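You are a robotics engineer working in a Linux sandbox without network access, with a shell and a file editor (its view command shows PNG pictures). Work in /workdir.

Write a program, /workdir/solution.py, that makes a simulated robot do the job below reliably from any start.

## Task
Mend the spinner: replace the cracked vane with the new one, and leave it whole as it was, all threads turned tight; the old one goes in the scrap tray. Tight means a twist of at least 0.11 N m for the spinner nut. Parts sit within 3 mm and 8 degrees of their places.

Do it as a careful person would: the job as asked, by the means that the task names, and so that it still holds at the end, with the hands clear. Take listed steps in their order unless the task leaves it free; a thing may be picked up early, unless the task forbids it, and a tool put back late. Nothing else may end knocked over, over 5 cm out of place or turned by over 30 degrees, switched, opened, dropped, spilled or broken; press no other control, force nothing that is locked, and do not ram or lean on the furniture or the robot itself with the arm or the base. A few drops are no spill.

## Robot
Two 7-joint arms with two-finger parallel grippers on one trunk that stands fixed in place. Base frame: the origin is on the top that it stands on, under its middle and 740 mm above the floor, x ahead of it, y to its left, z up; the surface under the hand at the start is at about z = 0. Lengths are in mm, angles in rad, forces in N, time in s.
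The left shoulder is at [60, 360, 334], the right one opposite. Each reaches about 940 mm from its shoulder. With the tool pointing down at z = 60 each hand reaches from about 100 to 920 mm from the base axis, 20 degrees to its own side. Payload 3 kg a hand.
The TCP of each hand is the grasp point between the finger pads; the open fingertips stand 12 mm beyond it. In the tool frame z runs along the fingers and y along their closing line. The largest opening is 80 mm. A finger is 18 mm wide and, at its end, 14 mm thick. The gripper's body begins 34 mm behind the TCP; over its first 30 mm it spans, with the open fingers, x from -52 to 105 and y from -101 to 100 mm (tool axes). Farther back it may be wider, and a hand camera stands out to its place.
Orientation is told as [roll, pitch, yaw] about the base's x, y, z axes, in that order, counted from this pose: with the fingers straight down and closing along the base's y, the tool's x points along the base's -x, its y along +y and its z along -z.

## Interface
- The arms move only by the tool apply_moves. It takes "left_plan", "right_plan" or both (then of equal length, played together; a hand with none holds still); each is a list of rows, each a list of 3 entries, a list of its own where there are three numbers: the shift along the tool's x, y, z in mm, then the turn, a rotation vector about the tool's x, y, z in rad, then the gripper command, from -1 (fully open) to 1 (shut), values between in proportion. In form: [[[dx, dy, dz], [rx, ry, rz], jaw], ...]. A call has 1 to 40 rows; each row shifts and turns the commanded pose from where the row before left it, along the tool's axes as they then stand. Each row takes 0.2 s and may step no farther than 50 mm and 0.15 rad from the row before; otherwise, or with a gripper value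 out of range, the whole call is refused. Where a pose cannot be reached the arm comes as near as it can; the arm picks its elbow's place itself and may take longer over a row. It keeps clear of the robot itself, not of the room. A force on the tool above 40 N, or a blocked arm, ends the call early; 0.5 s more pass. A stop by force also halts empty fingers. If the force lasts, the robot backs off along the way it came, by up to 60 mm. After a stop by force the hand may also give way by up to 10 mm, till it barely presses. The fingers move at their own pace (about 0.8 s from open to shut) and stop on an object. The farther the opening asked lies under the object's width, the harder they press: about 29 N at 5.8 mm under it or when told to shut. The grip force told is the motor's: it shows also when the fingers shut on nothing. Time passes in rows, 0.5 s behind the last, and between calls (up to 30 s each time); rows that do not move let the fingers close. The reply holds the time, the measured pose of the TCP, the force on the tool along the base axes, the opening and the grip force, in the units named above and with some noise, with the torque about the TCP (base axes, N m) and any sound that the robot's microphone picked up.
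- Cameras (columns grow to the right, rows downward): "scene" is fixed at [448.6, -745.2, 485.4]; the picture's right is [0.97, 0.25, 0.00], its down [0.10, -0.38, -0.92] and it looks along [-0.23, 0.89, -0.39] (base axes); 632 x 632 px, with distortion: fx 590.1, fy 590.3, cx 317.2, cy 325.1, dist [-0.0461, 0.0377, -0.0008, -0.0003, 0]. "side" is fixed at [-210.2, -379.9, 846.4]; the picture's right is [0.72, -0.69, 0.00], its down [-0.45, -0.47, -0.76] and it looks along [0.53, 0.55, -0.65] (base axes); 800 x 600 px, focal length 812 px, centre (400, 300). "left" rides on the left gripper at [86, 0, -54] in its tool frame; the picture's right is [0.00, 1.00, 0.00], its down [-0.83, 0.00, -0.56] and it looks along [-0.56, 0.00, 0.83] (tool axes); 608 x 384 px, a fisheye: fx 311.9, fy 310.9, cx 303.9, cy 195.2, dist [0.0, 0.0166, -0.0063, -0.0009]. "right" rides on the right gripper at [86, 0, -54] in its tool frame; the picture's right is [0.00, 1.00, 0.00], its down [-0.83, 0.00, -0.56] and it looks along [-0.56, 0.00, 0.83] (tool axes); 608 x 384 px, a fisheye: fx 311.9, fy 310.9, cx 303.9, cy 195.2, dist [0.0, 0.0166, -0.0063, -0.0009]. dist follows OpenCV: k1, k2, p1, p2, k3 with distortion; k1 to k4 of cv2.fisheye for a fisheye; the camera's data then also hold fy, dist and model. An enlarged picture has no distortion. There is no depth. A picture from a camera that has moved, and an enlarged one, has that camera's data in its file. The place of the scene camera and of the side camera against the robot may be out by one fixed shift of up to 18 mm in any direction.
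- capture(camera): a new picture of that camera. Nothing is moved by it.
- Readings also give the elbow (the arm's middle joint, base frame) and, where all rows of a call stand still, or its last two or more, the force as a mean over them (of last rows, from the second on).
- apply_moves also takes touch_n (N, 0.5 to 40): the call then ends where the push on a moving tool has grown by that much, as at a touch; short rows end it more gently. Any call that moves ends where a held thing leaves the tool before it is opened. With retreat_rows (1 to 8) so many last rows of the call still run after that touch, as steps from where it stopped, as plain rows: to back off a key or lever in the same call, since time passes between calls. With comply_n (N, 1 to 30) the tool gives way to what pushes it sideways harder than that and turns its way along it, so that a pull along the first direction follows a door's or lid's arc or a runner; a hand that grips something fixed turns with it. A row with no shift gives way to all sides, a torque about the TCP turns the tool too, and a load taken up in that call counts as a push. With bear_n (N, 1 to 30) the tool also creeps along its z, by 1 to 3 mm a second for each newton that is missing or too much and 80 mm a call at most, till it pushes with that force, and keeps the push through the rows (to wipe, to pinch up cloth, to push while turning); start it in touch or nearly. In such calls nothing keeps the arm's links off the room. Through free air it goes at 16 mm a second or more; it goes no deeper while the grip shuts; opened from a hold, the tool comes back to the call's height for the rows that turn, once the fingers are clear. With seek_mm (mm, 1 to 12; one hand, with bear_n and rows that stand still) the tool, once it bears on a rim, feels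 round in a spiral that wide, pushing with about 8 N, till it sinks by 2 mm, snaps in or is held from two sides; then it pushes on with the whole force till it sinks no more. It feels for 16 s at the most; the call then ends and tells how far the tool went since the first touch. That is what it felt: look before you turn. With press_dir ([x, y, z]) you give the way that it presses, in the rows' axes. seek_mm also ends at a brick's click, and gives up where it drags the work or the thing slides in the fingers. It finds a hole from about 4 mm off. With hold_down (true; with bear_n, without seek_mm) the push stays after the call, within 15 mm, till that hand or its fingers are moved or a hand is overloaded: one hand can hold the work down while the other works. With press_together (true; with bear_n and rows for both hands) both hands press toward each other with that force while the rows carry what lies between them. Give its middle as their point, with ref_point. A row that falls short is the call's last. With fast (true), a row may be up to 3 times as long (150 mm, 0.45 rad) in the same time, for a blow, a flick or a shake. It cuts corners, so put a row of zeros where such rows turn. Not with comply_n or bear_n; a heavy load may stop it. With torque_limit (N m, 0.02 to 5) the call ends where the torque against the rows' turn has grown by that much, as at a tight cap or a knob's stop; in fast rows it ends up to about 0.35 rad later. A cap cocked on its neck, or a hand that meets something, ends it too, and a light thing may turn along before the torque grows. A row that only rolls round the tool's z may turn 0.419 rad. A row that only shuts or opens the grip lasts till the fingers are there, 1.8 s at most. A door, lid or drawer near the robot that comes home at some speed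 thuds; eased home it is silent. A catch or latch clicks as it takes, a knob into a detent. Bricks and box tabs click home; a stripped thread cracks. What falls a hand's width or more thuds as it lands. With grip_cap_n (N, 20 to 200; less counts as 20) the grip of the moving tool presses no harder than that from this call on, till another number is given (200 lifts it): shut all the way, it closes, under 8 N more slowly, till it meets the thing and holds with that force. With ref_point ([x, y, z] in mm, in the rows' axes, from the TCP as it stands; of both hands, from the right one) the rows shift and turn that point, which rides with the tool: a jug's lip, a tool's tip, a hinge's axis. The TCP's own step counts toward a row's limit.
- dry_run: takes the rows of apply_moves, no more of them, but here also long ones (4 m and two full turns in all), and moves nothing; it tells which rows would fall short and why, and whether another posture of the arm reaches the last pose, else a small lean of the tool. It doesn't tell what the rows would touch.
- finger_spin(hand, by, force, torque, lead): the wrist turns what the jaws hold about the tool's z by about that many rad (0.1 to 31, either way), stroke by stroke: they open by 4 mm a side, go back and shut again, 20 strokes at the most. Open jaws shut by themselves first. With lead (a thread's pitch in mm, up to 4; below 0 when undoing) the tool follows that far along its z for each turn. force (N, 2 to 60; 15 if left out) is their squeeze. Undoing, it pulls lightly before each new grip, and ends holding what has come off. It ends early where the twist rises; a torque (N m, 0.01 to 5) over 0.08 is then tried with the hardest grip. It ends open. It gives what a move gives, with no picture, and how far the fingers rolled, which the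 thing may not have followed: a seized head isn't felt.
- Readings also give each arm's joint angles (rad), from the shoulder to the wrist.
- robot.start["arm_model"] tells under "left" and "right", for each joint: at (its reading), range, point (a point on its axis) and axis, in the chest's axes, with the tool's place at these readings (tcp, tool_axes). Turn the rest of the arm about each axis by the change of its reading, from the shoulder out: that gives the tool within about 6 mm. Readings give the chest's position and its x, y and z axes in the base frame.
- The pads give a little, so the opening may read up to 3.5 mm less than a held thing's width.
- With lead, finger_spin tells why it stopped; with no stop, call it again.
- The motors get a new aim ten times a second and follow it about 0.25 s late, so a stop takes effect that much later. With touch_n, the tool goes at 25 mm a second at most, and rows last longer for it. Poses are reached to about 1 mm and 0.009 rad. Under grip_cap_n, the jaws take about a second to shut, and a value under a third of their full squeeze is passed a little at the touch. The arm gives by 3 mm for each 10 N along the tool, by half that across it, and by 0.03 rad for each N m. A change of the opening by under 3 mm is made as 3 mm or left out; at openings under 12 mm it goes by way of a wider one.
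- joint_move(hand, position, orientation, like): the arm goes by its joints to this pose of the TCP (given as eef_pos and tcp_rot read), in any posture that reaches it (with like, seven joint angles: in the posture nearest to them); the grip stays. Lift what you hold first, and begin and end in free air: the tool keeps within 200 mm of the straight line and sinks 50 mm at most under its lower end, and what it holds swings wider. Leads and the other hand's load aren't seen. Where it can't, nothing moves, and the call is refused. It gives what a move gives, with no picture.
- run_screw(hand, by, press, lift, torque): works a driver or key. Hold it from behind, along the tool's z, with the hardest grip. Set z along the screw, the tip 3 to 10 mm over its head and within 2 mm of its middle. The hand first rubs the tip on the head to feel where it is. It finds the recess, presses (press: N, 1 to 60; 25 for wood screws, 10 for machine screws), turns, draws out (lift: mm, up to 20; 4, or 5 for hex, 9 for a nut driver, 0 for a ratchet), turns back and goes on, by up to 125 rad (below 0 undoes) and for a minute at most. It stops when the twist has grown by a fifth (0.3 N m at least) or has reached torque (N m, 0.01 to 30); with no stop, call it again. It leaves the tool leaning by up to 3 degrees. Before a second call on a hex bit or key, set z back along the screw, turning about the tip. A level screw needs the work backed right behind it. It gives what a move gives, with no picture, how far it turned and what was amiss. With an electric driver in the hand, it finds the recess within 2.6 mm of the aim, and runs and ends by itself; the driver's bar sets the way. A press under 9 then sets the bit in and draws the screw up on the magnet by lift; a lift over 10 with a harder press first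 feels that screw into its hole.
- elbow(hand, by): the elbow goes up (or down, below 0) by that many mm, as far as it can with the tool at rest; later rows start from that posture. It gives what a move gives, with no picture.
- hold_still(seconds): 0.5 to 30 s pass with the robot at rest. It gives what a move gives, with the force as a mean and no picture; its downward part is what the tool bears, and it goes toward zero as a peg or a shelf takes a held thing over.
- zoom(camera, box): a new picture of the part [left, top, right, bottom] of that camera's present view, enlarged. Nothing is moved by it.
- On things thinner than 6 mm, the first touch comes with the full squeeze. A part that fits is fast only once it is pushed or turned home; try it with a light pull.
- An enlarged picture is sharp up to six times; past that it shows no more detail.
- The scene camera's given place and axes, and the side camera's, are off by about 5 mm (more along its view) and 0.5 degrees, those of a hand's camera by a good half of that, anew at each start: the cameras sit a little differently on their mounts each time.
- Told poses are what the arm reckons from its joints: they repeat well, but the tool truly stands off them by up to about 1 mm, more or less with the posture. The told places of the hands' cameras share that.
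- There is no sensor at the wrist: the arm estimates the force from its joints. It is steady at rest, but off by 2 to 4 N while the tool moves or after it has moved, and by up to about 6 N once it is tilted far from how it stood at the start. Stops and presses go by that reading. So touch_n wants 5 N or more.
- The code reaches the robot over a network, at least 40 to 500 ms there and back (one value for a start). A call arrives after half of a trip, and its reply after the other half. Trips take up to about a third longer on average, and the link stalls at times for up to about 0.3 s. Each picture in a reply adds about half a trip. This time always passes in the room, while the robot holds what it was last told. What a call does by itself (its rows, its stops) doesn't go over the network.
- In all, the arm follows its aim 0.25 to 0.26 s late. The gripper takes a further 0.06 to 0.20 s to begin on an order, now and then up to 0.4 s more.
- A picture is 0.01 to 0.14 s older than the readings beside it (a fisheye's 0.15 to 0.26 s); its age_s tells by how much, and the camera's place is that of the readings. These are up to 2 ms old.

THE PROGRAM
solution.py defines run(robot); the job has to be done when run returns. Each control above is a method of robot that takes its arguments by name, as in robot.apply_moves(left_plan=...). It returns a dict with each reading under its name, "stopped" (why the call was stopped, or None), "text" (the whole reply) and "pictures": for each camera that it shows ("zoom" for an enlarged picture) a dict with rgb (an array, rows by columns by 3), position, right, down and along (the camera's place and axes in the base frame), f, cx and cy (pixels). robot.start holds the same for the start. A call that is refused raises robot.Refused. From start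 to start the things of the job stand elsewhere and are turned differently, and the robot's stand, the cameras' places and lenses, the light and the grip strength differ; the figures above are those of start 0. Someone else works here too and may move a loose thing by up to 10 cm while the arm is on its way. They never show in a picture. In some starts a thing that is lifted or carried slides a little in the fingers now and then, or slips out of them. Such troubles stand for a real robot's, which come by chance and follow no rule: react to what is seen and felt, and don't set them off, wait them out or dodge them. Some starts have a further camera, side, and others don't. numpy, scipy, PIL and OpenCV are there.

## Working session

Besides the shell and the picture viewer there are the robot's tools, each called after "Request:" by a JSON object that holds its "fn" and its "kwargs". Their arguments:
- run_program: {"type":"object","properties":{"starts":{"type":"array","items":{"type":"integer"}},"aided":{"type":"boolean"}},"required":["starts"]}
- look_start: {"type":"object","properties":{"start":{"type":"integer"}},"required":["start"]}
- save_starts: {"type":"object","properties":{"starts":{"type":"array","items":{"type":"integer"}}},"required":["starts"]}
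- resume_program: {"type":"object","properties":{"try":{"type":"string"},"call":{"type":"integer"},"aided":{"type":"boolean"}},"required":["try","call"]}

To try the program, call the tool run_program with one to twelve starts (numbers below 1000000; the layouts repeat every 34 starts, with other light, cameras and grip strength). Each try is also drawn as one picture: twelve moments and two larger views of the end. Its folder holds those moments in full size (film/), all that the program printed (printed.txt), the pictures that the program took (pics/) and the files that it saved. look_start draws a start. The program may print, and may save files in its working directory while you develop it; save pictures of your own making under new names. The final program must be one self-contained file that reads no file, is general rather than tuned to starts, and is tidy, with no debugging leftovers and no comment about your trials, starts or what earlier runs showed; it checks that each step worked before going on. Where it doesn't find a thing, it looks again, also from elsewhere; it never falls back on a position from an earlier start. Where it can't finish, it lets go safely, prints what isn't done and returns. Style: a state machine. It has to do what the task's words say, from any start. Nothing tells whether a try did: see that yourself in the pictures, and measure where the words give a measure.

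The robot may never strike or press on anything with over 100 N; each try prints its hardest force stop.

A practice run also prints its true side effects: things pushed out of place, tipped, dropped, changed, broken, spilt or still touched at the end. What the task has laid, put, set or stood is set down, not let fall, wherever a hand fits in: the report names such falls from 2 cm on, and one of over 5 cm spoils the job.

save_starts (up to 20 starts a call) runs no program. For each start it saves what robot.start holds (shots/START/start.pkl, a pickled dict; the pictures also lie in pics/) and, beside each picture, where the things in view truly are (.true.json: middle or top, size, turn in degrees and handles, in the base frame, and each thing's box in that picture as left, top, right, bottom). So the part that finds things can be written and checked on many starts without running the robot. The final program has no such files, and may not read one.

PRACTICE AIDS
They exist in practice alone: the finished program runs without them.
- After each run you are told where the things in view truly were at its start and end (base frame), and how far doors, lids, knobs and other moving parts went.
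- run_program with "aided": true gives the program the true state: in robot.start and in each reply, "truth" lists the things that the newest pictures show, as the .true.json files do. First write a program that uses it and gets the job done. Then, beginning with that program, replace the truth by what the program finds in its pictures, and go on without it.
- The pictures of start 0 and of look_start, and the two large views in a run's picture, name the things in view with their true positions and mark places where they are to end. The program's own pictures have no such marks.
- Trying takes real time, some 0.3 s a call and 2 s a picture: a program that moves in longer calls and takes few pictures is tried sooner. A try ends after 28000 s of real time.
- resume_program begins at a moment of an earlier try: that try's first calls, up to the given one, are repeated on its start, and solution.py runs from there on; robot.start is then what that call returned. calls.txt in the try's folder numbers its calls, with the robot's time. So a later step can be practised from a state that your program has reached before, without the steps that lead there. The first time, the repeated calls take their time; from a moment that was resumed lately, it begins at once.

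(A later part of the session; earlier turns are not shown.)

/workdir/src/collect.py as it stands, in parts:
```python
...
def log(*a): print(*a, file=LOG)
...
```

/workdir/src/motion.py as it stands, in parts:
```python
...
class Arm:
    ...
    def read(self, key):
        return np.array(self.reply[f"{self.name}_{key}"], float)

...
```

Request:
{"fn": "run_program", "kwargs": {"starts": [0,1,2,3,9,12,17,19], "aided": true}}

```text
start 0: the program ran to its end; ended at 359 s after 222 calls; force stops 0; side effects: none; picture: runs/010_start0/film.png
truly, at the start (base frame, mm): spinner foot middle [260.0, 123.0, 108.0], turned -63.0 degrees; red vane middle [260.0, 123.0, 62.0], turned -63.0 degrees; vane spacer middle [260.0, 123.0, 89.0], turned -63.0 degrees; new vane middle [314.0, 359.0, 29.0], turned -87.0 degrees; vane spacer middle [260.0, 123.0, 143.0], turned -63.0 degrees; green vane middle [260.0, 123.0, 170.0], turned -63.0 degrees; thrust washer middle [260.0, 123.0, 194.0], turned -63.0 degrees; spinner nut middle [260.0, 123.0, 208.0], turned -63.0 degrees; cracked vane middle [260.0, 123.0, 116.0], turned -63.0 degrees; scrap top [346.0, -153.0, 4.0], turned -104.0 degrees; spinner leaflet middle [571.0, 103.0, 133.0], turned -88.0 degrees; scrap tray middle [346.0, -153.0, 15.0], turned -104.0 degrees; vane board middle [313.0, 359.0, 12.0], turned -88.0 degrees
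truly, at the end (base frame, mm): spinner foot middle [262.0, 122.0, 108.0], turned -65.0 degrees; red vane middle [261.0, 122.0, 62.0], turned -65.0 degrees; vane spacer middle [261.0, 122.0, 89.0], turned -65.0 degrees; new vane middle [261.0, 123.0, 116.0], turned -65.0 degrees; vane spacer middle [261.0, 123.0, 143.0], turned -61.0 degrees; green vane middle [261.0, 123.0, 170.0], turned -64.0 degrees; thrust washer middle [261.0, 123.0, 194.0], turned -66.0 degrees; spinner nut middle [262.0, 122.0, 208.0], turned 64.0 degrees; cracked vane middle [344.0, -141.0, 24.0], turned -104.0 degrees; scrap top [343.0, -142.0, 4.0], turned -102.0 degrees; spinner leaflet middle [571.0, 103.0, 133.0], turned -88.0 degrees; vane board middle [313.0, 359.0, 12.0], turned -88.0 degrees; scrap tray middle [343.0, -142.0, 15.0], turned -102.0 degrees
done

start 1: the program crashed; ended at 4 s after 12 calls; force stops 0; side effects: none; picture: runs/010_start1/film.png
truly, at the start (base frame, mm): spinner foot middle [141.0, 106.0, 108.0], turned -147.0 degrees; red vane middle [141.0, 106.0, 62.0], turned -147.0 degrees; vane spacer middle [141.0, 106.0, 89.0], turned -147.0 degrees; new vane middle [312.0, 339.0, 29.0], turned -91.0 degrees; vane spacer middle [141.0, 106.0, 143.0], turned -147.0 degrees; green vane middle [141.0, 106.0, 170.0], turned -147.0 degrees; thrust washer middle [141.0, 106.0, 194.0], turned -147.0 degrees; spinner nut middle [141.0, 106.0, 208.0], turned -147.0 degrees; cracked vane middle [141.0, 106.0, 116.0], turned -147.0 degrees; scrap top [337.0, -179.0, 4.0], turned -94.0 degrees; spinner leaflet middle [553.0, 69.0, 133.0], turned -91.0 degrees
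truly, at the end (base frame, mm): spinner foot middle [141.0, 106.0, 108.0], turned -147.0 degrees; red vane middle [141.0, 106.0, 62.0], turned -147.0 degrees; vane spacer middle [141.0, 106.0, 89.0], turned -147.0 degrees; new vane middle [312.0, 339.0, 29.0], turned -91.0 degrees; vane spacer middle [141.0, 106.0, 143.0], turned -147.0 degrees; green vane middle [141.0, 106.0, 170.0], turned -147.0 degrees; thrust washer middle [141.0, 106.0, 194.0], turned -147.0 degrees; spinner nut middle [141.0, 106.0, 208.0], turned -147.0 degrees; cracked vane middle [141.0, 106.0, 116.0], turned -147.0 degrees; scrap top [337.0, -179.0, 4.0], turned -94.0 degrees; spinner leaflet middle [553.0, 69.0, 133.0], turned -91.0 degrees; vane board middle [311.0, 339.0, 12.0], turned -91.0 degrees
Traceback (most recent call last):
  File "solution.py", line 273, in run
    try: job(robot)
         ~~~^^^^^^^
  File "solution.py", line 291, in job
    tr = np.array(j.T['scrap tray']['centre'])
                  ~~~^^^^^^^^^^^^^^
KeyError: 'scrap tray'

start 2: the program ran to its end; ended at 259 s after 161 calls; force stops 0; side effects: none; picture: runs/010_start2/film.png
truly, at the start (base frame, mm): spinner foot middle [240.0, 89.0, 108.0], turned -108.0 degrees; red vane middle [240.0, 89.0, 62.0], turned -108.0 degrees; vane spacer middle [240.0, 89.0, 89.0], turned -108.0 degrees; new vane middle [323.0, 350.0, 29.0], turned -90.0 degrees; vane spacer middle [240.0, 89.0, 143.0], turned -108.0 degrees; green vane middle [240.0, 89.0, 170.0], turned -108.0 degrees; thrust washer middle [240.0, 89.0, 194.0], turned -108.0 degrees; spinner nut middle [240.0, 89.0, 208.0], turned -108.0 degrees; cracked vane middle [240.0, 89.0, 116.0], turned -108.0 degrees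; scrap top [315.0, -176.0, 4.0], turned -60.0 degrees; spinner leaflet middle [569.0, 84.0, 133.0], turned -90.0 degrees; vane board middle [322.0, 350.0, 12.0], turned -90.0 degrees
truly, at the end (base frame, mm): spinner foot middle [240.0, 87.0, 108.0], turned -105.0 degrees; red vane middle [240.0, 87.0, 62.0], turned -105.0 degrees; vane spacer middle [240.0, 87.0, 89.0], turned -105.0 degrees; new vane middle [240.0, 87.0, 116.0], turned -104.0 degrees; vane spacer middle [240.0, 87.0, 143.0], turned -105.0 degrees; green vane middle [240.0, 87.0, 170.0], turned -105.0 degrees; thrust washer middle [365.0, -316.0, 5.0], turned -115.0 degrees; spinner nut middle [445.0, -311.0, 7.0], turned 133.0 degrees; cracked vane middle [315.0, -175.0, 24.0], turned -119.0 degrees; scrap top [315.0, -176.0, 4.0], turned -60.0 degrees; scrap tray middle [315.0, -176.0, 15.0], turned -60.0 degrees; red t-shirt middle [390.0, -661.0, 2.0], its own corners (two of the hem, then the upper outer ends) [[208.0, -921.0, 2.0], [572.0, -921.0, 3.0], [664.0, -534.0, 3.0], [116.0, -534.0, 3.0]], the middle of its top edge [390.0, -437.0, 2.0], 100% lying open; vane board middle [322.0, 350.0, 12.0], turned -90.0 degrees; spinner leaflet middle [569.0, 84.0, 133.0], turned -90.0 degrees
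QUIT over failed stopped in row 11 (right hand): the arm was blocked (arm near the robot's body); the commanded pose is now the measured one

start 3: the program crashed; ended at 6 s after 12 calls; force stops 0; side effects: none; picture: runs/010_start3/film.png
truly, at the start (base frame, mm): spinner foot middle [299.0, 27.0, 108.0], turned -114.0 degrees; red vane middle [299.0, 27.0, 62.0], turned -114.0 degrees; vane spacer middle [299.0, 27.0, 89.0], turned -114.0 degrees; new vane middle [323.0, 324.0, 29.0], turned -89.0 degrees; vane spacer middle [299.0, 27.0, 143.0], turned -114.0 degrees; green vane middle [299.0, 27.0, 170.0], turned -114.0 degrees; thrust washer middle [299.0, 27.0, 194.0], turned -114.0 degrees; spinner nut middle [299.0, 27.0, 208.0], turned -114.0 degrees; cracked vane middle [299.0, 27.0, 116.0], turned -114.0 degrees; scrap top [299.0, -219.0, 4.0], turned -122.0 degrees; spinner leaflet middle [574.0, 64.0, 133.0], turned -89.0 degrees
truly, at the end (base frame, mm): spinner foot middle [299.0, 27.0, 108.0], turned -114.0 degrees; red vane middle [299.0, 27.0, 62.0], turned -114.0 degrees; vane spacer middle [299.0, 27.0, 89.0], turned -114.0 degrees; new vane middle [323.0, 324.0, 29.0], turned -89.0 degrees; vane spacer middle [299.0, 27.0, 143.0], turned -114.0 degrees; green vane middle [299.0, 27.0, 170.0], turned -114.0 degrees; thrust washer middle [299.0, 27.0, 194.0], turned -114.0 degrees; spinner nut middle [299.0, 27.0, 208.0], turned -114.0 degrees; cracked vane middle [299.0, 27.0, 116.0], turned -114.0 degrees; scrap top [299.0, -219.0, 4.0], turned -122.0 degrees; spinner leaflet middle [574.0, 64.0, 133.0], turned -89.0 degrees; vane board middle [322.0, 325.0, 12.0], turned -89.0 degrees
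Traceback (most recent call last):
  File "solution.py", line 273, in run
    try: job(robot)
         ~~~^^^^^^^
  File "solution.py", line 291, in job
    tr = np.array(j.T['scrap tray']['centre'])
                  ~~~^^^^^^^^^^^^^^
KeyError: 'scrap tray'

start 9: the program ran to its end; ended at 385 s after 222 calls; force stops 0; side effects: none; picture: runs/010_start9/film.png
truly, at the start (base frame, mm): spinner foot middle [299.0, 78.0, 108.0], turned -41.0 degrees; red vane middle [299.0, 78.0, 62.0], turned -41.0 degrees; vane spacer middle [299.0, 78.0, 89.0], turned -41.0 degrees; new vane middle [320.0, 367.0, 29.0], turned -93.0 degrees; vane spacer middle [299.0, 78.0, 143.0], turned -41.0 degrees; green vane middle [299.0, 78.0, 170.0], turned -41.0 degrees; thrust washer middle [299.0, 78.0, 194.0], turned -41.0 degrees; spinner nut middle [299.0, 78.0, 208.0], turned -41.0 degrees; cracked vane middle [299.0, 78.0, 116.0], turned -41.0 degrees; scrap top [333.0, -170.0, 4.0], turned -100.0 degrees; spinner leaflet middle [549.0, 86.0, 133.0], turned -94.0 degrees
truly, at the end (base frame, mm): spinner foot middle [301.0, 77.0, 108.0], turned -56.0 degrees; red vane middle [301.0, 77.0, 62.0], turned -55.0 degrees; vane spacer middle [301.0, 77.0, 89.0], turned -55.0 degrees; new vane middle [301.0, 77.0, 116.0], turned -55.0 degrees; vane spacer middle [301.0, 77.0, 143.0], turned -66.0 degrees; green vane middle [301.0, 77.0, 170.0], turned -56.0 degrees; thrust washer middle [301.0, 77.0, 194.0], turned -54.0 degrees; spinner nut middle [301.0, 77.0, 208.0], turned 80.0 degrees; cracked vane middle [331.0, -162.0, 24.0], turned -103.0 degrees; scrap top [331.0, -162.0, 4.0], turned -99.0 degrees; spinner leaflet middle [549.0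, 86.0, 133.0], turned -94.0 degrees; vane board middle [320.0, 367.0, 12.0], turned -94.0 degrees; scrap tray middle [331.0, -162.0, 15.0], turned -99.0 degrees
done

start 12: the program ran to its end; ended at 394 s after 222 calls; force stops 0; side effects: none; picture: runs/010_start12/film.png
truly, at the start (base frame, mm): spinner foot middle [126.0, 30.0, 108.0], turned -86.0 degrees; red vane middle [126.0, 30.0, 62.0], turned -86.0 degrees; vane spacer middle [126.0, 30.0, 89.0], turned -86.0 degrees; new vane middle [313.0, 315.0, 29.0], turned -88.0 degrees; vane spacer middle [126.0, 30.0, 143.0], turned -86.0 degrees; green vane middle [126.0, 30.0, 170.0], turned -86.0 degrees; thrust washer middle [126.0, 30.0, 194.0], turned -86.0 degrees; spinner nut middle [126.0, 30.0, 208.0], turned -86.0 degrees; cracked vane middle [126.0, 30.0, 116.0], turned -86.0 degrees; scrap top [315.0, -165.0, 4.0], turned -103.0 degrees; spinner leaflet middle [570.0, 59.0, 133.0], turned -88.0 degrees
truly, at the end (base frame, mm): spinner foot middle [127.0, 31.0, 108.0], turned -74.0 degrees; red vane middle [127.0, 30.0, 62.0], turned -74.0 degrees; vane spacer middle [127.0, 30.0, 89.0], turned -74.0 degrees; new vane middle [127.0, 30.0, 116.0], turned -72.0 degrees; vane spacer middle [127.0, 30.0, 143.0], turned -77.0 degrees; green vane middle [127.0, 30.0, 170.0], turned -73.0 degrees; thrust washer middle [127.0, 31.0, 194.0], turned -75.0 degrees; spinner nut middle [127.0, 31.0, 208.0], turned 42.0 degrees; cracked vane middle [313.0, -154.0, 24.0], turned -108.0 degrees; scrap top [312.0, -154.0, 4.0], turned -101.0 degrees; spinner leaflet middle [570.0, 59.0, 133.0], turned -88.0 degrees; vane board middle [313.0, 315.0, 12.0], turned -88.0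 degrees; scrap tray middle [312.0, -154.0, 15.0], turned -101.0 degrees
done

start 17: the program ran to its end; ended at 461 s after 222 calls; force stops 0; side effects: none; picture: runs/010_start17/film.png
truly, at the start (base frame, mm): spinner foot middle [353.0, 11.0, 108.0], turned -48.0 degrees; red vane middle [353.0, 11.0, 62.0], turned -48.0 degrees; vane spacer middle [353.0, 11.0, 89.0], turned -48.0 degrees; new vane middle [309.0, 268.0, 29.0], turned -87.0 degrees; vane spacer middle [353.0, 11.0, 143.0], turned -48.0 degrees; green vane middle [353.0, 11.0, 170.0], turned -48.0 degrees; thrust washer middle [353.0, 11.0, 194.0], turned -48.0 degrees; spinner nut middle [353.0, 11.0, 208.0], turned -48.0 degrees; cracked vane middle [353.0, 11.0, 116.0], turned -48.0 degrees; scrap top [306.0, -220.0, 4.0], turned -95.0 degrees; spinner leaflet middle [567.0, 13.0, 133.0], turned -88.0 degrees; scrap tray middle [306.0, -220.0, 15.0], turned -95.0 degrees
truly, at the end (base frame, mm): spinner foot middle [353.0, 11.0, 108.0], turned -48.0 degrees; red vane middle [353.0, 11.0, 62.0], turned -48.0 degrees; vane spacer middle [353.0, 11.0, 89.0], turned -48.0 degrees; new vane middle [353.0, 11.0, 116.0], turned -48.0 degrees; vane spacer middle [353.0, 11.0, 143.0], turned -52.0 degrees; green vane middle [353.0, 11.0, 170.0], turned -49.0 degrees; thrust washer middle [353.0, 11.0, 194.0], turned -48.0 degrees; spinner nut middle [353.0, 11.0, 208.0], turned 89.0 degrees; cracked vane middle [306.0, -217.0, 24.0], turned -101.0 degrees; scrap top [305.0, -216.0, 4.0], turned -95.0 degrees; spinner leaflet middle [567.0, 13.0, 133.0], turned -88.0 degrees; vane board middle [309.0, 268.0, 12.0], turned -87.0 degrees
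done

start 19: the program ran to its end; ended at 369 s after 222 calls; force stops 0; side effects: none; picture: runs/010_start19/film.png
truly, at the start (base frame, mm): spinner foot middle [310.0, -6.0, 108.0], turned -83.0 degrees; red vane middle [310.0, -6.0, 62.0], turned -83.0 degrees; vane spacer middle [310.0, -6.0, 89.0], turned -83.0 degrees; new vane middle [315.0, 278.0, 29.0], turned -89.0 degrees; vane spacer middle [310.0, -6.0, 143.0], turned -83.0 degrees; green vane middle [310.0, -6.0, 170.0], turned -83.0 degrees; thrust washer middle [310.0, -6.0, 194.0], turned -83.0 degrees; spinner nut middle [310.0, -6.0, 208.0], turned -83.0 degrees; cracked vane middle [310.0, -6.0, 116.0], turned -83.0 degrees; scrap top [347.0, -235.0, 4.0], turned -94.0 degrees; spinner leaflet middle [563.0, 14.0, 133.0], turned -90.0 degrees; vane board middle [315.0, 278.0, 12.0], turned -90.0 degrees; scrap tray middle [347.0, -235.0, 15.0], turned -94.0 degrees
truly, at the end (base frame, mm): spinner foot middle [312.0, -4.0, 108.0], turned -75.0 degrees; red vane middle [311.0, -4.0, 62.0], turned -75.0 degrees; vane spacer middle [311.0, -4.0, 89.0], turned -75.0 degrees; new vane middle [311.0, -4.0, 116.0], turned -66.0 degrees; vane spacer middle [311.0, -4.0, 143.0], turned -74.0 degrees; green vane middle [311.0, -4.0, 170.0], turned -74.0 degrees; thrust washer middle [311.0, -4.0, 194.0], turned -81.0 degrees; spinner nut middle [312.0, -4.0, 208.0], turned 53.0 degrees; cracked vane middle [346.0, -233.0, 24.0], turned -108.0 degrees; scrap top [346.0, -233.0, 4.0], turned -94.0 degrees; spinner leaflet middle [563.0, 14.0, 133.0], turned -90.0 degrees; vane board middle [315.0, 278.0, 12.0], turned -90.0 degrees
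done
```

```bash
cd /workdir && cat > lg.py <<'E'
import sys,re
for l in open(sys.argv[1]):
    l=re.sub(r"q \[[^\]]*\]","",l.rstrip()) if len(sys.argv)<3 else l.rstrip()
    l=l.replace('spinner ','').replace(' vane','').replace(', ',' ').replace('the commanded pose is now the measured one','')
    print(l[:230])
E
python3 lg.py runs/010_start0/log.txt | head -150
```

```text
#7 2.1 l rest [399.8 400.3 400.5] [-0.005 0.523 -0.002] F [2.2 -0.7 0.1] M 0.09 o 80.2 0.0 
#9 dry right right hand would fall short: row 15 16 17 18 (row 15: joint 2 4 at its end (1 is at the shoulder); short by 33.0 mm and 0.035 rad; no clear posture reaches the last pose from here) {'stopped': None 'right hand would f
#10 4.0 r over [329.7 40.1 400.7] [0.0 0.588 0.005] F [1.8 -2.1 1.6] M -0.18 o 80.2 0.1 
#13 6.4 r over [259.7 123.2 249.5] [-0.003 0.002 -0.523] F [1.4 0.0 -0.6] M 0.02 o 39.9 0.2 
#16 8.6 r down nut [259.5 122.7 213.9] [-0.003 0.002 -0.523] F [1.1 -1.8 0.5] M 0.22 o 39.9 0.1 
#18 9.7 r shut [259.6 122.7 214.0] [-0.004 0.002 -0.522] F [1.2 -1.8 0.6] M 0.23 o 24.3 28.7 
#19 11.8 r break [259.6 122.4 214.0] [-0.002 0.002 -0.288] F [1.1 -0.8 -0.8] M 0.08 o 24.3 29.1 
      >> nut [260 123 208 -51 0]
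#20 14.8 r undo [260.2 123.0 215.0] [0.002 -0.003 -1.798] F [5.0 1.0 -0.5] M 0.17 o 24.3 28.8 
      >> nut [260 123 208 -138 0]
#21 21.6 r undo [260.6 123.4 215.8] [0.002 -0.003 -1.8] F [3.3 1.6 -0.5] M 0.04 o 24.3 28.7 
      >> nut [260 123 209 149 0]
#22 28.5 r undo [260.1 123.4 216.9] [0.0 0.001 -1.794] F [2.7 2.1 -0.5] M -0.04 o 24.3 28.3 
      >> foot [260 124 108 -61 0]; red [260 124 62 -61 0]; low spacer [260 124 89 -61 0]; spacer [260 123 143 -61 0]; green [260 123 170 -61 0]; thrust washer [260 123 194 -61 0]; nut [260 123 210 76 0]; cracked [260 124 116 -61 0
#23 35.5 r undo [260.2 123.1 217.7] [-0.002 -0.003 -1.801] F [3.4 -0.3 0.4] M 0.15 o 24.3 29.1 
      >> nut [260 124 211 3 0]
#24 42.2 r undo [260.5 122.9 218.5] [-0.002 -0.002 -1.793] F [2.7 0.8 0.2] M 0.06 o 24.3 29.1 
      >> nut [260 124 212 -70 0]
#25 48.9 r undo [260.3 123.0 219.0] [-0.003 0.0 -1.801] F [0.8 -2.0 0.5] M 0.0 o 24.3 28.7 
      >> nut [260 124 212 -142 0]
#26 55.4 r undo [260.1 123.6 219.7] [-0.002 0.0 -1.798] F [3.6 0.2 2.8] M 0.04 o 24.3 28.8 
      >> nut [260 124 213 145 0]
#27 62.0 r undo [259.9 123.0 221.0] [-0.002 -0.004 -1.798] F [1.8 -0.5 -0.2] M -0.02 o 24.3 29.0 
      >> nut [260 124 214 73 0]
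#29 62.8 r pull [259.7 122.9 222.6] [-0.002 -0.004 -1.801] F [1.6 -0.6 -0.8] M -0.15 o 24.3 29.1 
      in hand nut [ -0.2   0.3 -14.6] tilt 0 relyaw -4
#30 64.3 r lift [259.7 122.6 244.7] [-0.002 -0.004 -1.801] F [2.7 0.2 0.0] M -0.05 o 24.3 28.7 
      >> nut [260 123 238 73 0]
      in hand nut [ -0.5   0.2 -14.7] tilt 0 relyaw -4
#32 72.9 r over [476.7 -287.5 221.1] [0.002 -0.003 0.008] F [0.6 -1.5 -0.9] M 0.0 o 24.3 28.5 
      >> nut [477 -287 214 177 0]
#33 74.5 r over [477.1 -286.7 48.0] [0.0 -0.004 0.002] F [0.8 -0.5 -0.2] M 0.03 o 24.3 28.7 
      >> nut [478 -286 41 176 0]
      in hand nut [  0.9   0.7 -14. ] tilt 0 relyaw -4
#36 77.1 r set [475.5 -288.7 13.8] [0.0 -0.002 0.002] F [0.3 -0.8 1.3] M 0.13 o 24.3 29.2  ["stopped in row 5 (right hand): the force on the tool changed by as much as was asked; the commanded pose now lies on the row's line as fa
      >> nut [476 -288 7 178 0]
#37 78.2 r open [475.4 -288.8 13.7] [0.0 -0.002 0.002] F [0.7 -1.2 0.7] M 0.12 o 40.3 0.1 
#38 79.4 r up [475.6 -287.6 63.4] [0.0 -0.002 0.002] F [1.9 -1.0 1.2] M 0.07 o 40.3 0.2 
#40 83.8 r over [260.8 124.2 252.5] [0.002 0.005 0.178] F [1.7 0.7 0.2] M 0.09 o 40.3 0.0 
#43 86.5 r down washer [261.7 123.3 203.8] [0.003 0.004 0.178] F [1.3 -1.7 -1.0] M 0.0 o 40.3 0.0 
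#45 87.5 r shut [261.5 123.8 203.8] [0.003 0.004 0.178] F [1.5 -0.6 -0.5] M -0.02 o 26.2 28.8 
#46 89.8 r lift [260.9 123.3 244.8] [0.002 0.005 0.178] F [0.7 -0.3 1.3] M 0.1 o 26.2 28.8 
      >> thrust washer [260 124 235 -61 0]
      in hand washer [ -0.8   0.8 -14.3] tilt 0 relyaw -71
#48 94.8 r over [396.6 -292.5 48.7] [0.003 -0.004 0.0] F [2.9 1.0 1.1] M 0.11 o 26.2 29.1 
      >> thrust washer [396 -292 40 -71 0]
      in hand washer [ -0.6   0.5 -13.2] tilt 0 relyaw -71
#51 97.3 r set [396.9 -293.3 13.5] [0.002 -0.002 0.002] F [1.8 -0.1 0.8] M 0.07 o 26.2 28.4  ["stopped in row 5 (right hand): the force on the tool changed by as much as was asked; the commanded pose now lies on the row's line as 
      >> thrust washer [397 -293 5 -71 0]; scrap tray [345 -149 15 -103 0]
#52 98.5 r open [396.9 -293.3 13.5] [0.002 -0.002 0.002] F [1.9 -0.3 0.9] M 0.07 o 41.0 0.1 
      >> scrap tray [343 -142 15 -102 0]
#53 99.7 r up [396.7 -293.3 63.3] [0.003 -0.002 0.002] F [0.7 -2.4 0.0] M -0.06 o 41.0 0.0 
#55 102.8 r rest [400.3 -397.5 399.8] [0.002 0.518 -0.004] F [2.4 -1.5 1.9] M -0.09 o 41.0 0.1 
left az 20.279863068956438 delta -8.720136931043564
#56 105.4 l over [261.2 124.3 251.1] [0.004 0.789 0.353] F [1.1 0.2 0.0] M 0.08 o 35.0 0.1 
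#59 108.5 l down green [262.7 124.4 191.0] [0.002 0.787 0.352] F [1.4 -1.5 -0.2] M 0.01 o 35.0 0.0 
#61 109.6 l shut [262.7 124.5 191.0] [0.002 0.785 0.361] F [1.3 -1.9 -0.8] M -0.12 o 20.9 29.0 
#62 113.3 l lift [261.7 124.7 271.8] [0.002 0.785 0.361] F [-0.9 -0.3 -1.4] M -0.05 o 20.9 28.8 
      >> green [259 124 251 -61 0]
      in hand green [ -2.8   0.3 -40.8] tilt 0 relyaw -81
#64 117.2 l over [428.3 408.3 83.8] [-0.009 0.782 0.281] F [0.8 0.2 -0.8] M 0.1 o 20.9 29.1 
      >> green [425 408 63 -65 1]
      in hand green [ -2.3   0.4 -40.8] tilt 1 relyaw -81
#67 119.4 l set [428.8 408.5 49.7] [0.005 0.784 0.291] F [-1.3 -0.4 4.4] M 0.21 o 20.9 29.1 
      >> green [426 409 29 -65 0]
#68 120.3 l open [428.9 408.5 48.7] [0.005 0.786 0.291] F [-0.6 -0.4 0.9] M 0.18 o 35.0 0.0 
#69 121.5 l up [428.1 408.3 100.3] [0.005 0.784 0.291] F [0.8 -0.3 -1.6] M -0.05 o 35.0 0.1 
#71 125.1 l over [260.7 125.7 251.5] [-0.007 0.785 0.344] F [2.9 0.1 0.2] M 0.1 o 31.9 0.2 
#74 129.8 l down spacer [261.7 125.4 153.0] [-0.007 0.785 0.344] F [3.0 0.8 1.2] M 0.14 o 31.9 0.0 
#76 131.3 l shut [262.0 124.9 153.1] [-0.009 0.784 0.352] F [3.9 -1.4 0.8] M 0.15 o 17.1 29.2 
#77 135.7 l lift [261.9 125.2 247.6] [0.005 0.784 0.363] F [1.9 -1.2 -1.5] M -0.14 o 17.1 29.3 
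      >> spacer [260 125 238 -61 0]
      in hand spacer [ -1.9   0.5 -16.6] tilt 0 relyaw -81
#79 139.1 l over [357.3 290.6 60.3] [-0.002 0.785 0.183] F [2.8 0.1 -0.9] M 0.04 o 17.1 29.5 
      >> spacer [355 291 51 -71 0]
      in hand spacer [ -2.2   0.8 -16.3] tilt 0 relyaw -82
#82 141.6 l set [357.2 290.0 25.6] [-0.002 0.787 0.185] F [0.0 -0.5 -0.5] M 0.07 o 16.7 28.9  ["stopped in row 5 (left hand): the force on the tool changed by as much as was asked; the commanded pose now lies on the row's line as 
      >> spacer [355 290 16 -71 0]
#83 142.6 l open [357.2 290.0 25.6] [-0.002 0.787 0.185] F [-0.1 -0.4 -0.9] M 0.08 o 31.9 0.1 
#84 143.7 l up [357.7 290.1 75.7] [-0.002 0.785 0.185] F [-1.0 -1.0 -0.8] M 0.01 o 31.9 0.1 
#86 146.4 l rest [401.1 400.0 400.6] [0.002 0.523 -0.001] F [1.4 -0.7 0.2] M 0.02 o 31.9 0.1 
#87 150.1 r over [263.6 124.7 248.6] [-0.004 0.789 0.469] F [1.6 0.5 1.3] M -0.04 o 35.0 0.1 
#90 155.4 r down cracked [263.4 125.0 136.9] [-0.003 0.787 0.48] F [1.3 -0.6 0.6] M -0.15 o 35.0 0.0 
#92 156.4 r shut [263.3 124.9 136.6] [-0.003 0.787 0.48] F [1.0 -0.5 0.4] M -0.1 o 21.3 28.6 
#93 162.3 r lift [262.9 124.8 271.9] [-0.003 0.787 0.48] F [1.1 -1.2 0.3] M -0.19 o 21.3 28.6 
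      >> cracked [260 124 251 -61 0]
      in hand cracked [ -2.9   0.6 -40.9] tilt 0 relyaw -89
#95 165.8 r over [344.8 -142.6 80.0] [0.003 0.782 -0.27] F [2.4 -0.2 1.2] M -0.15 o 21.3 29.1 
      >> cracked [342 -141 59 -104 0]
      in hand cracked [ -3.1   0.8 -41. ] tilt 0 relyaw -88
#98 168.0 r set [346.3 -142.8 45.0] [0.003 0.785 -0.271] F [0.7 0.3 6.1] M -0.02 o 21.3 29.3 
      >> cracked [343 -142 24 -104 0]
#99 169.4 r open [346.4 -142.7 45.0] [0.003 0.782 -0.271] F [1.5 -0.5 1.2] M -0.07 o 35.0 0.0 
#100 170.5 r up [345.1 -142.4 93.9] [-0.001 0.787 -0.276] F [0.5 -2.9 3.1] M -0.27 o 35.0 0.1 
#102 174.0 r rest [400.6 -400.4 399.6] [0.002 0.527 -0.004] F [1.6 -0.5 -0.6] M -0.11 o 35.0 0.0 
#103 176.3 l over [315.6 358.7 99.6] [0.002 0.789 -0.101] F [1.7 -0.8 0.9] M 0.03 o 35.0 0.1 
#106 179.1 l down new [316.0 358.7 50.2] [0.002 0.786 -0.101] F [1.4 -0.7 0.2] M 0.05 o 35.0 0.1 
#108 180.1 l shut [315.9 358.6 50.3] [0.002 0.786 -0.101] F [1.4 -0.8 0.6] M 0.08 o 20.9 29.0 
#109 181.9 l lift [315.4 358.7 79.7] [0.002 0.786 -0.101] F [1.4 -0.9 -2.0] M 0.16 o 20.9 29.0 
      >> new [313 359 59 -87 0]
      in hand new [ -2.4   0.1 -41.7] tilt 0 relyaw -81
#111 185.2 l over [291.1 135.0 273.8] [-0.007 0.785 0.353] F [0.4 -0.5 0.0] M 0.17 o 20.9 29.2 
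      >> new [289 135 252 -61 0]
      in hand new [ -1.    0.4 -41.8] tilt 0 relyaw -81
#115 186.7 l align [261.5 123.8 263.8] [-0.005 0.784 0.353] F [3.0 0.9 0.7] M 0.11 o 20.9 28.7 
      >> new [260 124 242 -61 0]
#117 192.4 l on [261.3 123.9 137.3] [0.006 0.783 0.36] F [3.6 0.1 1.9] M 0.17 o 20.9 28.7 
      >> new [260 124 116 -61 0]
      in hand new [ -1.2   0.5 -41.3] tilt 0 relyaw -81
#119 193.4 l open [260.8 125.1 136.4] [0.006 0.783 0.36] F [1.5 0.4 0.3] M 0.04 o 35.0 0.1 
#120 195.0 l up [261.0 125.2 250.7] [0.005 0.78 0.361] F [1.1 0.6 -1.4] M 0.12 o 35.0 0.0 
#122 198.0 l over [356.9 289.6 75.1] [0.002 0.792 0.185] F [1.3 1.1 0.8] M 0.18 o 31.9 0.0 
#125 200.8 l down spacer [356.7 289.6 25.1] [0.002 0.791 0.187] F [1.0 0.9 0.7] M 0.13 o 31.9 0.1 
#127 202.0 l shut [356.4 289.6 24.7] [0.002 0.791 0.185] F [0.7 1.0 0.7] M 0.13 o 16.7 28.4 
#128 203.8 l lift [356.4 289.8 54.8] [0.002 0.791 0.185] F [1.4 0.2 -2.7] M 0.06 o 16.7 29.2 
      >> spacer [355 290 46 -70 0]
      in hand spacer [ -1.3   0.5 -15.8] tilt 0 relyaw -81
#130 207.0 l over [289.1 135.6 248.5] [-0.009 0.782 0.346] F [2.2 0.5 0.2] M 0.07 o 16.7 29.0 
      >> spacer [288 136 240 -58 1]
      in hand spacer [ -0.9   0.8 -15.5] tilt 1 relyaw -78
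#134 208.4 l align [260.8 123.9 237.6] [-0.009 0.782 0.346] F [0.5 0.1 -0.9] M 0.07 o 16.7 29.0 
      >> spacer [260 124 229 -58 1]
#136 212.6 l on [260.9 123.8 151.7] [0.003 0.782 0.354] F [0.9 1.4 3.2] M 0.29 o 16.7 28.4 
      >> spacer [260 124 143 -58 0]
      in hand spacer [ -0.8   0.5 -15.7] tilt 0 relyaw -78
#138 213.7 l open [260.8 123.7 150.5] [0.004 0.784 0.354] F [1.4 1.4 -0.1] M 0.29 o 31.5 0.1 
#139 215.0 l up [260.7 124.3 250.3] [0.004 0.784 0.356] F [0.3 0.1 -1.3] M 0.0 o 31.5 0.1 
#141 218.7 l over [427.1 409.5 98.4] [0.0 0.792 0.288] F [-0.1 0.3 -1.3] M 0.27 o 34.6 0.0 
#144 221.3 l down green [427.2 409.5 50.3] [0.0 0.789 0.288] F [2.5 -0.4 0.9] M 0.0 o 34.6 0.1 
#146 222.7 l shut [427.2 409.5 50.4] [0.0 0.789 0.288] F [2.4 -0.6 1.1] M -0.02 o 20.9 29.4 
#147 224.5 l lift [427.0 409.6 80.3] [0.0 0.78 0.288] F [1.2 -0.2 -1.9] M 0.09 o 20.9 29.1 
      >> green [426 410 59 -65 1]
      in hand green [ -0.8   0.7 -41.3] tilt 1 relyaw -81
#149 228.1 l over [289.3 135.7 273.0] [-0.007 0.787 0.345] F [1.2 -0.2 0.2] M 0.16 o 20.9 29.3 
      >> green [288 136 251 -61 0]
      in hand green [ -1.1   0.7 -42. ] tilt 0 relyaw -81
#153 229.6 l align [260.9 124.4 263.7] [0.005 0.785 0.355] F [1.3 -0.4 0.7] M 0.08 o 20.9 29.4 
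      >> green [260 125 242 -61 1]
      >> green [260 125 242 -61 0]
#155 233.2 l on [261.5 123.6 191.4] [0.003 0.787 0.359] F [1.2 -0.8 3.9] M 0.07 o 20.9 29.4 
      >> green [260 124 170 -61 0]
      in hand green [ -1.3   0.9 -41.4] tilt 0 relyaw -81
#157 234.2 l open [261.4 123.6 191.3] [0.003 0.787 0.359] F [1.4 -0.8 1.0] M 0.06 o 35.0 0.0 
#158 235.4 l up [261.0 123.7 249.6] [0.003 0.785 0.361] F [-0.2 -1.8 -0.8] M -0.04 o 35.0 0.0 
#160 238.3 l rest [399.4 400.6 400.1] [-0.004 0.522 0.004] F [2.3 -1.5 1.3] M 0.05 o 35.0 0.1 
#161 241.7 r over [397.7 -293.1 64.1] [-0.002 0.001 -0.002] F [2.2 -0.2 2.3] M 0.0 o 41.0 0.1 
#164 244.4 r down washer [397.0 -293.0 13.4] [0.0 0.001 0.0] F [2.4 0.7 0.7] M -0.03 o 41.0 0.0 
#166 245.7 r shut [397.0 -293.0 13.3] [0.0 0.001 0.0] F [2.3 1.2 -0.2] M -0.03 o 26.2 29.0 
#167 247.4 r lift [396.7 -293.8 43.5] [0.0 0.001 0.0] F [0.9 0.4 1.9] M -0.1 o 26.2 28.8 
      >> thrust washer [397 -294 35 -71 0]
```

```bash
cd /workdir && for s in 0 9 12 17 19; do echo == $s; python3 - <<E
import re
L=open('runs/010_start$s/log.txt').read().split('\n')
i=max(k for k,l in enumerate(L) if ' r on ' in l)
def sh(l):
    if l.startswith('#'):
        m=re.match(r'#\d+ (\S+) r (\w+) \[(.*?)\] \[(.*?)\] F \[(.*?)\] M (\S+) o (\S+) (\S+) q \[.*?\](.*)',l)
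        return f"{m[1]} {m[2]} z{m[3].split()[-1]} yaw{m[4].split()[-1]} Fz{m[5].split()[-1]} M{m[6]} g{m[8]} {m[9][:150]}"
    return '   '+' '.join(re.findall(r'(?:foot|nut) \[.*?\]',l)).replace(',','')
out=[sh(l) for l in L[i:-3] if l]
print('\n'.join(out[:3]+out[12:]).replace('\n   ',' | '))
E
done; grep -h "in hand" runs/010_start{2,9,12,17,19}/log.txt | awk '{printf "%s ", $0; if (NR%3==0) print ""}' | sed 's/  */ /g; s/in hand//g; s/relyaw//g' | head -50
```

```text
== 0
281.5 on z219.6 yaw-1.9 Fz-0.3 M0.21 g28.8   | nut [260 124 214 70 0]
288.2 do z219.0 yaw-1.902 Fz-0.5 M0.07 g29.0  
321.6 do z214.4 yaw-1.904 Fz1.8 M0.01 g29.3   | nut [262 123 209 169 0]
328.1 do z213.2 yaw-1.902 Fz-0.5 M-0.03 g29.1   | nut [262 123 208 -117 0]
329.7 do z212.9 yaw2.379 Fz0.6 M0.2 g29.0   | nut [261 122 208 129 0]
343.7 spin z212.7 yaw1.063 Fz0.0 M0.09 g0.1  ['fingers rolled: 1.1', 'strokes: 3', 'stopped: the twist at the wrist rose to the torque asked for'] | nut [262 122 208 65 0]
344.9 shut z212.8 yaw1.063 Fz0.0 M0.09 g29.2  
346.1 more z212.8 yaw1.045 Fz0.0 M0.48 g28.6   | foot [262 122 108 -65 0]
347.2 more z212.8 yaw1.012 Fz2.1 M0.42 g29.4  
348.4 more z212.8 yaw0.984 Fz-0.6 M0.38 g28.6  
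349.7 more z212.8 yaw0.955 Fz0.8 M0.46 g29.0   | 
350.9 more z212.7 yaw0.925 Fz-0.2 M0.33 g28.8  
352.0 more z212.7 yaw0.894 Fz2.1 M0.26 g28.6  
353.2 more z212.7 yaw0.862 Fz2.4 M0.34 g29.3  
354.3 more z212.7 yaw0.826 Fz1.4 M0.17 g28.7  
355.4 open z212.7 yaw0.826 Fz1.3 M0.06 g0.0  
== 9
304.2 on z220.1 yaw-2.014 Fz3.3 M-0.17 g37.1   | nut [300 78 214 98 0]
311.2 do z218.3 yaw-2.014 Fz-0.6 M-0.04 g37.2  
345.2 do z213.8 yaw-2.01 Fz0.1 M-0.13 g37.2   | nut [300 77 209 -169 0]
351.8 do z213.1 yaw-2.012 Fz-1.2 M0.03 g37.1   | nut [300 77 208 -94 0]
353.5 do z212.8 yaw2.267 Fz0.7 M-0.1 g36.9   | nut [300 77 208 151 0]
368.9 spin z212.5 yaw0.911 Fz-0.1 M-0.09 g0.0  ['fingers rolled: 1.117', 'strokes: 3', 'stopped: the twist at the wrist rose to the torque asked for'] | foot [301 77 108 -44 0] nut [301 77 208 93 0]
370.1 shut z212.5 yaw0.913 Fz-0.1 M-0.08 g36.6  
371.3 more z212.5 yaw0.889 Fz-0.4 M0.4 g37.6   | nut [301 77 208 91 0]
372.6 more z212.5 yaw0.862 Fz-0.4 M0.38 g37.4   | foot [301 77 108 -46 0]
373.8 more z212.5 yaw0.827 Fz0.4 M0.29 g36.8   | foot [301 77 108 -48 0] nut [301 77 208 88 0]
375.0 more z212.5 yaw0.803 Fz-0.2 M0.32 g36.9   | 
376.2 more z212.5 yaw0.771 Fz0.4 M0.04 g37.4   | foot [301 77 108 -51 0] nut [301 77 208 85 0]
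377.5 more z212.5 yaw0.741 Fz1.0 M0.22 g36.4   | foot [301 77 108 -53 0] nut [301 77 208 83 0]
378.7 more z212.5 yaw0.714 Fz0.8 M0.12 g36.8   | 
380.0 more z212.5 yaw0.675 Fz0.5 M0.08 g36.7   | foot [301 77 108 -56 0] nut [301 77 208 80 0]
381.2 open z212.4 yaw0.667 Fz0.2 M-0.06 g0.1  
== 12
311.2 on z218.9 yaw-1.684 Fz3.8 M0.06 g42.1  ["stopped in row 4 (right hand): the force on the tool changed by as much as was asked; the commanded pose now lies on the row's line, as far along a | nut [127 30 214 46 0]
318.1 do z217.9 yaw-1.681 Fz1.6 M-0.04 g42.2  
352.1 do z214.4 yaw-1.681 Fz1.3 M-0.03 g41.3   | nut [127 30 209 135 0]
358.8 do z213.6 yaw-1.679 Fz2.7 M0.07 g42.4   | nut [127 30 208 -151 0]
360.4 do z213.4 yaw2.597 Fz1.1 M-0.27 g42.2   | nut [127 30 208 94 0]
375.5 spin z212.9 yaw2.18 Fz1.6 M-0.08 g0.1  ['fingers rolled: 0.75', 'strokes: 2', 'stopped: the twist at the wrist rose to the torque asked for'] | nut [127 31 208 53 0]
376.9 shut z213.0 yaw2.18 Fz1.7 M-0.07 g42.0  
378.2 more z213.0 yaw2.159 Fz2.1 M0.11 g42.2   | nut [127 31 208 51 0]
379.4 more z212.9 yaw2.128 Fz3.1 M0.06 g42.3  
380.7 more z212.9 yaw2.098 Fz3.2 M0.11 g42.1   | nut [127 31 208 48 0]
381.9 more z212.9 yaw2.065 Fz2.9 M0.16 g42.2   | nut [127 31 208 46 0]
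383.2 more z212.9 yaw2.037 Fz2.6 M0.09 g41.2   | nut [127 31 208 44 0]
384.4 more z212.9 yaw2.009 Fz1.2 M0.23 g42.4  
385.7 more z212.9 yaw1.981 Fz0.7 M0.2 g41.8   | 
386.9 more z212.9 yaw1.955 Fz1.6 M0.37 g42.5   | nut [127 31 208 42 0]
388.2 open z212.9 yaw1.937 Fz1.2 M-0.04 g0.1  
== 17
371.1 on z221.3 yaw-2.175 Fz-1.2 M-0.06 g27.1   | nut [353 11 214 91 0]
378.6 do z220.4 yaw-2.178 Fz-1.9 M-0.05 g27.2  
413.6 do z216.6 yaw-2.177 Fz-2.0 M-0.06 g26.9   | nut [353 11 209 -176 0]
420.6 do z216.1 yaw-2.175 Fz0.3 M-0.18 g26.7   | nut [353 11 208 -103 0]
422.4 do z215.8 yaw2.101 Fz-1.1 M-0.09 g26.8   | nut [353 11 208 142 0]
438.2 spin z215.5 yaw1.693 Fz-2.1 M-0.02 g0.1  ['fingers rolled: 0.838', 'strokes: 2', 'stopped: the twist at the wrist rose to the torque asked for'] | nut [353 11 208 97 0]
440.1 shut z215.5 yaw1.693 Fz-2.0 M-0.02 g27.2  
441.7 more z215.5 yaw1.672 Fz-1.6 M0.21 g26.9  
443.2 more z215.5 yaw1.639 Fz-2.0 M0.27 g26.9   | nut [353 11 208 94 0]
444.7 more z215.5 yaw1.608 Fz-1.0 M0.1 g26.4   | nut [353 11 208 92 0]
446.2 more z215.5 yaw1.578 Fz-2.0 M0.11 g26.6   | nut [353 11 208 90 0]
447.7 more z215.5 yaw1.551 Fz-0.6 M0.24 g26.8  
449.3 more z215.5 yaw1.526 Fz-0.6 M0.29 g26.6  
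450.8 more z215.5 yaw1.492 Fz-1.9 M0.1 g26.8  
452.4 more z215.5 yaw1.467 Fz-1.8 M0.08 g26.6  
454.5 open z215.4 yaw1.45 Fz-1.9 M-0.22 g0.0  
== 19
288.2 on z218.9 yaw-2.121 Fz2.8 M0.1 g25.8   | nut [310 -5 214 57 0]
295.2 do z218.1 yaw-2.124 Fz2.8 M0.3 g25.9  
329.1 do z214.1 yaw-2.128 Fz2.4 M0.12 g26.3   | nut [310 -4 209 147 0]
335.7 do z212.6 yaw-2.129 Fz1.8 M0.18 g26.3   | nut [311 -4 208 -133 0]
337.3 do z212.4 yaw2.155 Fz2.1 M0.04 g26.3   | nut [311 -4 208 113 0]
351.8 spin z212.0 yaw1.677 Fz2.5 M0.08 g0.1  ['fingers rolled: 0.855', 'strokes: 2', 'stopped: the twist at the wrist rose to the torque asked for'] | foot [312 -4 108 -75 0] nut [312 -4 208 60 0]
353.1 shut z212.0 yaw1.677 Fz2.7 M0.08 g25.8  
354.3 more z212.0 yaw1.653 Fz1.2 M0.16 g26.0   | nut [312 -4 208 58 0]
355.5 more z211.9 yaw1.623 Fz0.4 M0.23 g26.1   | nut [312 -4 208 56 0]
356.7 more z211.9 yaw1.592 Fz4.0 M0.19 g25.8  
357.9 more z211.9 yaw1.562 Fz2.8 M0.27 g25.6   | nut [312 -4 208 53 0]
359.1 more z211.9 yaw1.534 Fz3.5 M0.4 g26.4  
360.2 more z211.9 yaw1.512 Fz2.8 M0.59 g25.6  
361.4 more z211.9 yaw1.476 Fz3.2 M0.58 g26.0  
362.6 more z211.9 yaw1.448 Fz2.2 M0.51 g26.1  
363.8 open z211.9 yaw1.438 Fz2.3 M0.18 g0.1  
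  nut [ 0.8 -0. -13.4] tilt 0  -46  nut [ 0.1 0.2 -14.7] tilt 0  -46  nut [ -0.6 -0.4 -13.6] tilt 0  -47 
  washer [ 0.3 -0.5 -13.2] tilt 0  65  washer [ 0.1 -0.1 -13. ] tilt 0  65  green [ -1. -0.3 -41.4] tilt 0  -88 
  green [ -1. -0.5 -41.2] tilt 0  -87  spacer [ -2.5 -0.2 -16.5] tilt 0  -87  spacer [ -3.1 -0.5 -16.5] tilt 0  -89 
  cracked [ -1.4 -0. -40.2] tilt 0  77  cracked [ -0.9 -0.7 -40.1] tilt 1  77  new [ -2.8 0.4 -41.6] tilt 0  -87 
  new [ -2.5 0.6 -41.2] tilt 0  -87  new [ -3.2 0.3 -41.1] tilt 0  -87  spacer [ -1.7 0.3 -15.7] tilt 0  -88 
  spacer [ -1.8 0.3 -16.5] tilt 0  -88  spacer [ -1.9 0.2 -16.6] tilt 0  -88  green [ -2. 0.3 -40.9] tilt 0  -87 
  green [ -1.1 0.4 -41.4] tilt 0  -88  green [ -1.6 0.4 -40.8] tilt 1  -87  nut [ -0.2 0.3 -13.3] tilt 0  26 
  nut [ -0.4 0.4 -13.1] tilt 0  26  nut [ 0.2 -0.1 -13.7] tilt 0  32  washer [ 0.2 -0.8 -13.6] tilt 1  -44 
  washer [ 0. -0.7 -13.5] tilt 0  -43  green [ -2.7 0. -41.8] tilt 0  -61  green [ -3. -0.2 -42.5] tilt 0  -61 
  spacer [ -2.8 -0.3 -16.6] tilt 0  -61  spacer [ -2.8 -0.8 -16.5] tilt 0  -64  cracked [ -2.8 -0.2 -41.2] tilt 1  -87 
  cracked [ -2.1 0. -40.7] tilt 0  -87  new [ -1.7 -0. -41. ] tilt 0  -79  new [ -2. -0.1 -40.4] tilt 0  -79 
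  new [ -1.6 0.4 -40.6] tilt 0  -79  spacer [ -2.2 0.2 -15.9] tilt 0  -65  spacer [ -0.5 -0. -15.8] tilt 0  -73 
  spacer [ -0.7 -0.6 -15.7] tilt 0  -72  green [ -1.5 0.1 -40.8] tilt 0  -61  green [ -2.1 -0.4 -41.3] tilt 0  -61 
  green [ -1.7 0.2 -40.7] tilt 0  -61  washer [ -0.1 0.1 -13.8] tilt 0  -43  washer [ 0.8 -0.4 -13.7] tilt 0  -43 
  washer [ 0.4 -0.3 -13.9] tilt 0  -43  nut [ -0.3 -0.4 -13.1] tilt 1  32  nut [ -1. 0.3 -12.9] tilt 1  31 
  nut [ 0.8 0.6 -13.5] tilt 0  -39  nut [ 0.6 0.6 -13.7] tilt 0  -39  nut [ 0.5 -0.5 -13.2] tilt 0  -39 
  washer [ 0.3 -0.6 -13.7] tilt 0  85  washer [ 0.4 0. -14. ] tilt 0  85  green [ -1.3 -0.2 -41.2] tilt 0  -63 
  green [ -1.8 0.4 -40.9] tilt 1  -65  spacer [ -2. 0.4 -17.1] tilt 1  -63  spacer [ -2.4 -0.2 -17.3] tilt 0  -66 
  cracked [ -2.7 0. -41. ] tilt 0  88  cracked [ -2.8 0. -40.1] tilt 1  88  new [ -1.8 0.3 -40.4] tilt 0  -78 
  new [ -1.6 0.4 -40.1] tilt 1  -75  new [ -2.3 -0.1 -40.8] tilt 1  -75  spacer [ -1.2 0.3 -16.8] tilt 0  -67 
  spacer [ -1. -0.2 -16.3] tilt 0  -66  spacer [ -1.5 -0.1 -16.9] tilt 0  -66  green [ -1.8 0.5 -40.1] tilt 0  -66 
  green [ -2.3 -0.1 -40.3] tilt 0  -65  green [ -2.6 0.3 -40.1] tilt 0  -65  washer [ 0.6 -0.3 -12.8] tilt 0  84 
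  washer [ 0.2 -0.4 -12. ] tilt 0  84  washer [ 0.2 0.1 -13.7] tilt 0  84  nut [ -0.8 -0.8 -11.9] tilt 0  -38 
  nut [ 0.2 0.1 -11.8] tilt 0  -39  nut [ 0.5 0.2 -13.8] tilt 0  34  nut [ -0.4 0.1 -14.1] tilt 0  34 
  nut [ -0.5 -0.5 -13.8] tilt 0  34  washer [ 1.2 0.2 -13.7] tilt 0  -42  washer [ 0.7 0.4 -13.5] tilt 0  -42 
  green [ -1.9 0.3 -40.5] tilt 0  -68  green [ -2. 0.8 -45.6] tilt 1  -71  spacer [ -2.2 -0.3 -17.6] tilt 1  -72 
  spacer [ -2.5 0.7 -16.9] tilt 1  -72  cracked [ -1.3 0.2 -41.5] tilt 0  -86  cracked [ -1.9 0.3 -40.7] tilt 0  -85 
  new [ -2.6 0.1 -40.9] tilt 0  -79  new [ -2. 0.1 -41.4] tilt 0  -79  new [ -1.8 -0.2 -40.9] tilt 0  -79 
  spacer [ -1.2 0. -17.3] tilt 0  -72  spacer [ -1.2 0.1 -17.1] tilt 0  -72  spacer [ -1.4 0.2 -16.8] tilt 0  -72 
  green [ -2.5 0.8 -41.9] tilt 0  -71  green [ -2.1 -0.4 -41.5] tilt 0  -71  green [ -2.2 -0.5 -41.1] tilt 0  -71 
  washer [ 0.5 0.3 -14.6] tilt 0  -41  washer [ 0.9 -0.2 -14.4] tilt 0  -41  washer [ 0.9 -0. -14.3] tilt 0  -41 
  nut [ 0.7 -0.7 -12.6] tilt 0  35  nut [ 0.5 -0.2 -14.9] tilt 1  35  nut [ -0.4 -0.2 -13.1] tilt 0  -2 
  nut [ -1. -0.2 -13.8] tilt 0  -2  nut [ -0.8 0.4 -14.1] tilt 0  -2  washer [ -1. 0.1 -12.7] tilt 0  -70 
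  washer [ -0.7 0.1 -14.2] tilt 0  -70  green [ -2.5 -0.5 -40.9] tilt 0  -86  green [ -2.2 -0.5 -40.5] tilt 1  -86 
  spacer [ -2.5 -0.3 -16.4] tilt 0  -86  spacer [ -2.4 -0. -16.1] tilt 0  -87  cracked [ -2.4 -0.4 -41. ] tilt 0  88 
  cracked [ -2.1 0.1 -40.7] tilt 0  88  new [ -3.2 -0.8 -41.1] tilt 0  -86  new [ -3.7 -0.2 -41. ] tilt 0  -86 
  new [ -4.3 -0.2 -41.3] tilt 0  -78  spacer [ -1.8 -0.7 -15.7] tilt 1  -86  spacer [ -1.7 0.2 -15.6] tilt 0  -86 
  spacer [ -1.8 -0.2 -15.3] tilt 1  -86  green [ -1.5 -0.6 -40. ] tilt 0  -86  green [ -1.9 -0.2 -40.3] tilt 1  -86 
  green [ -2.1 -0.6 -39.7] tilt 0  -86  washer [ 0.2 0.1 -13.4] tilt 0  -69  washer [ 0.1 -0.5 -12.7] tilt 0  -70 
  washer [ -0.5 0.2 -13.4] tilt 0  -70  nut [ 0.7 -0.2 -11.9] tilt 0  -1  nut [ 0.9 -0.6 -12.5] tilt 0  -1 
```

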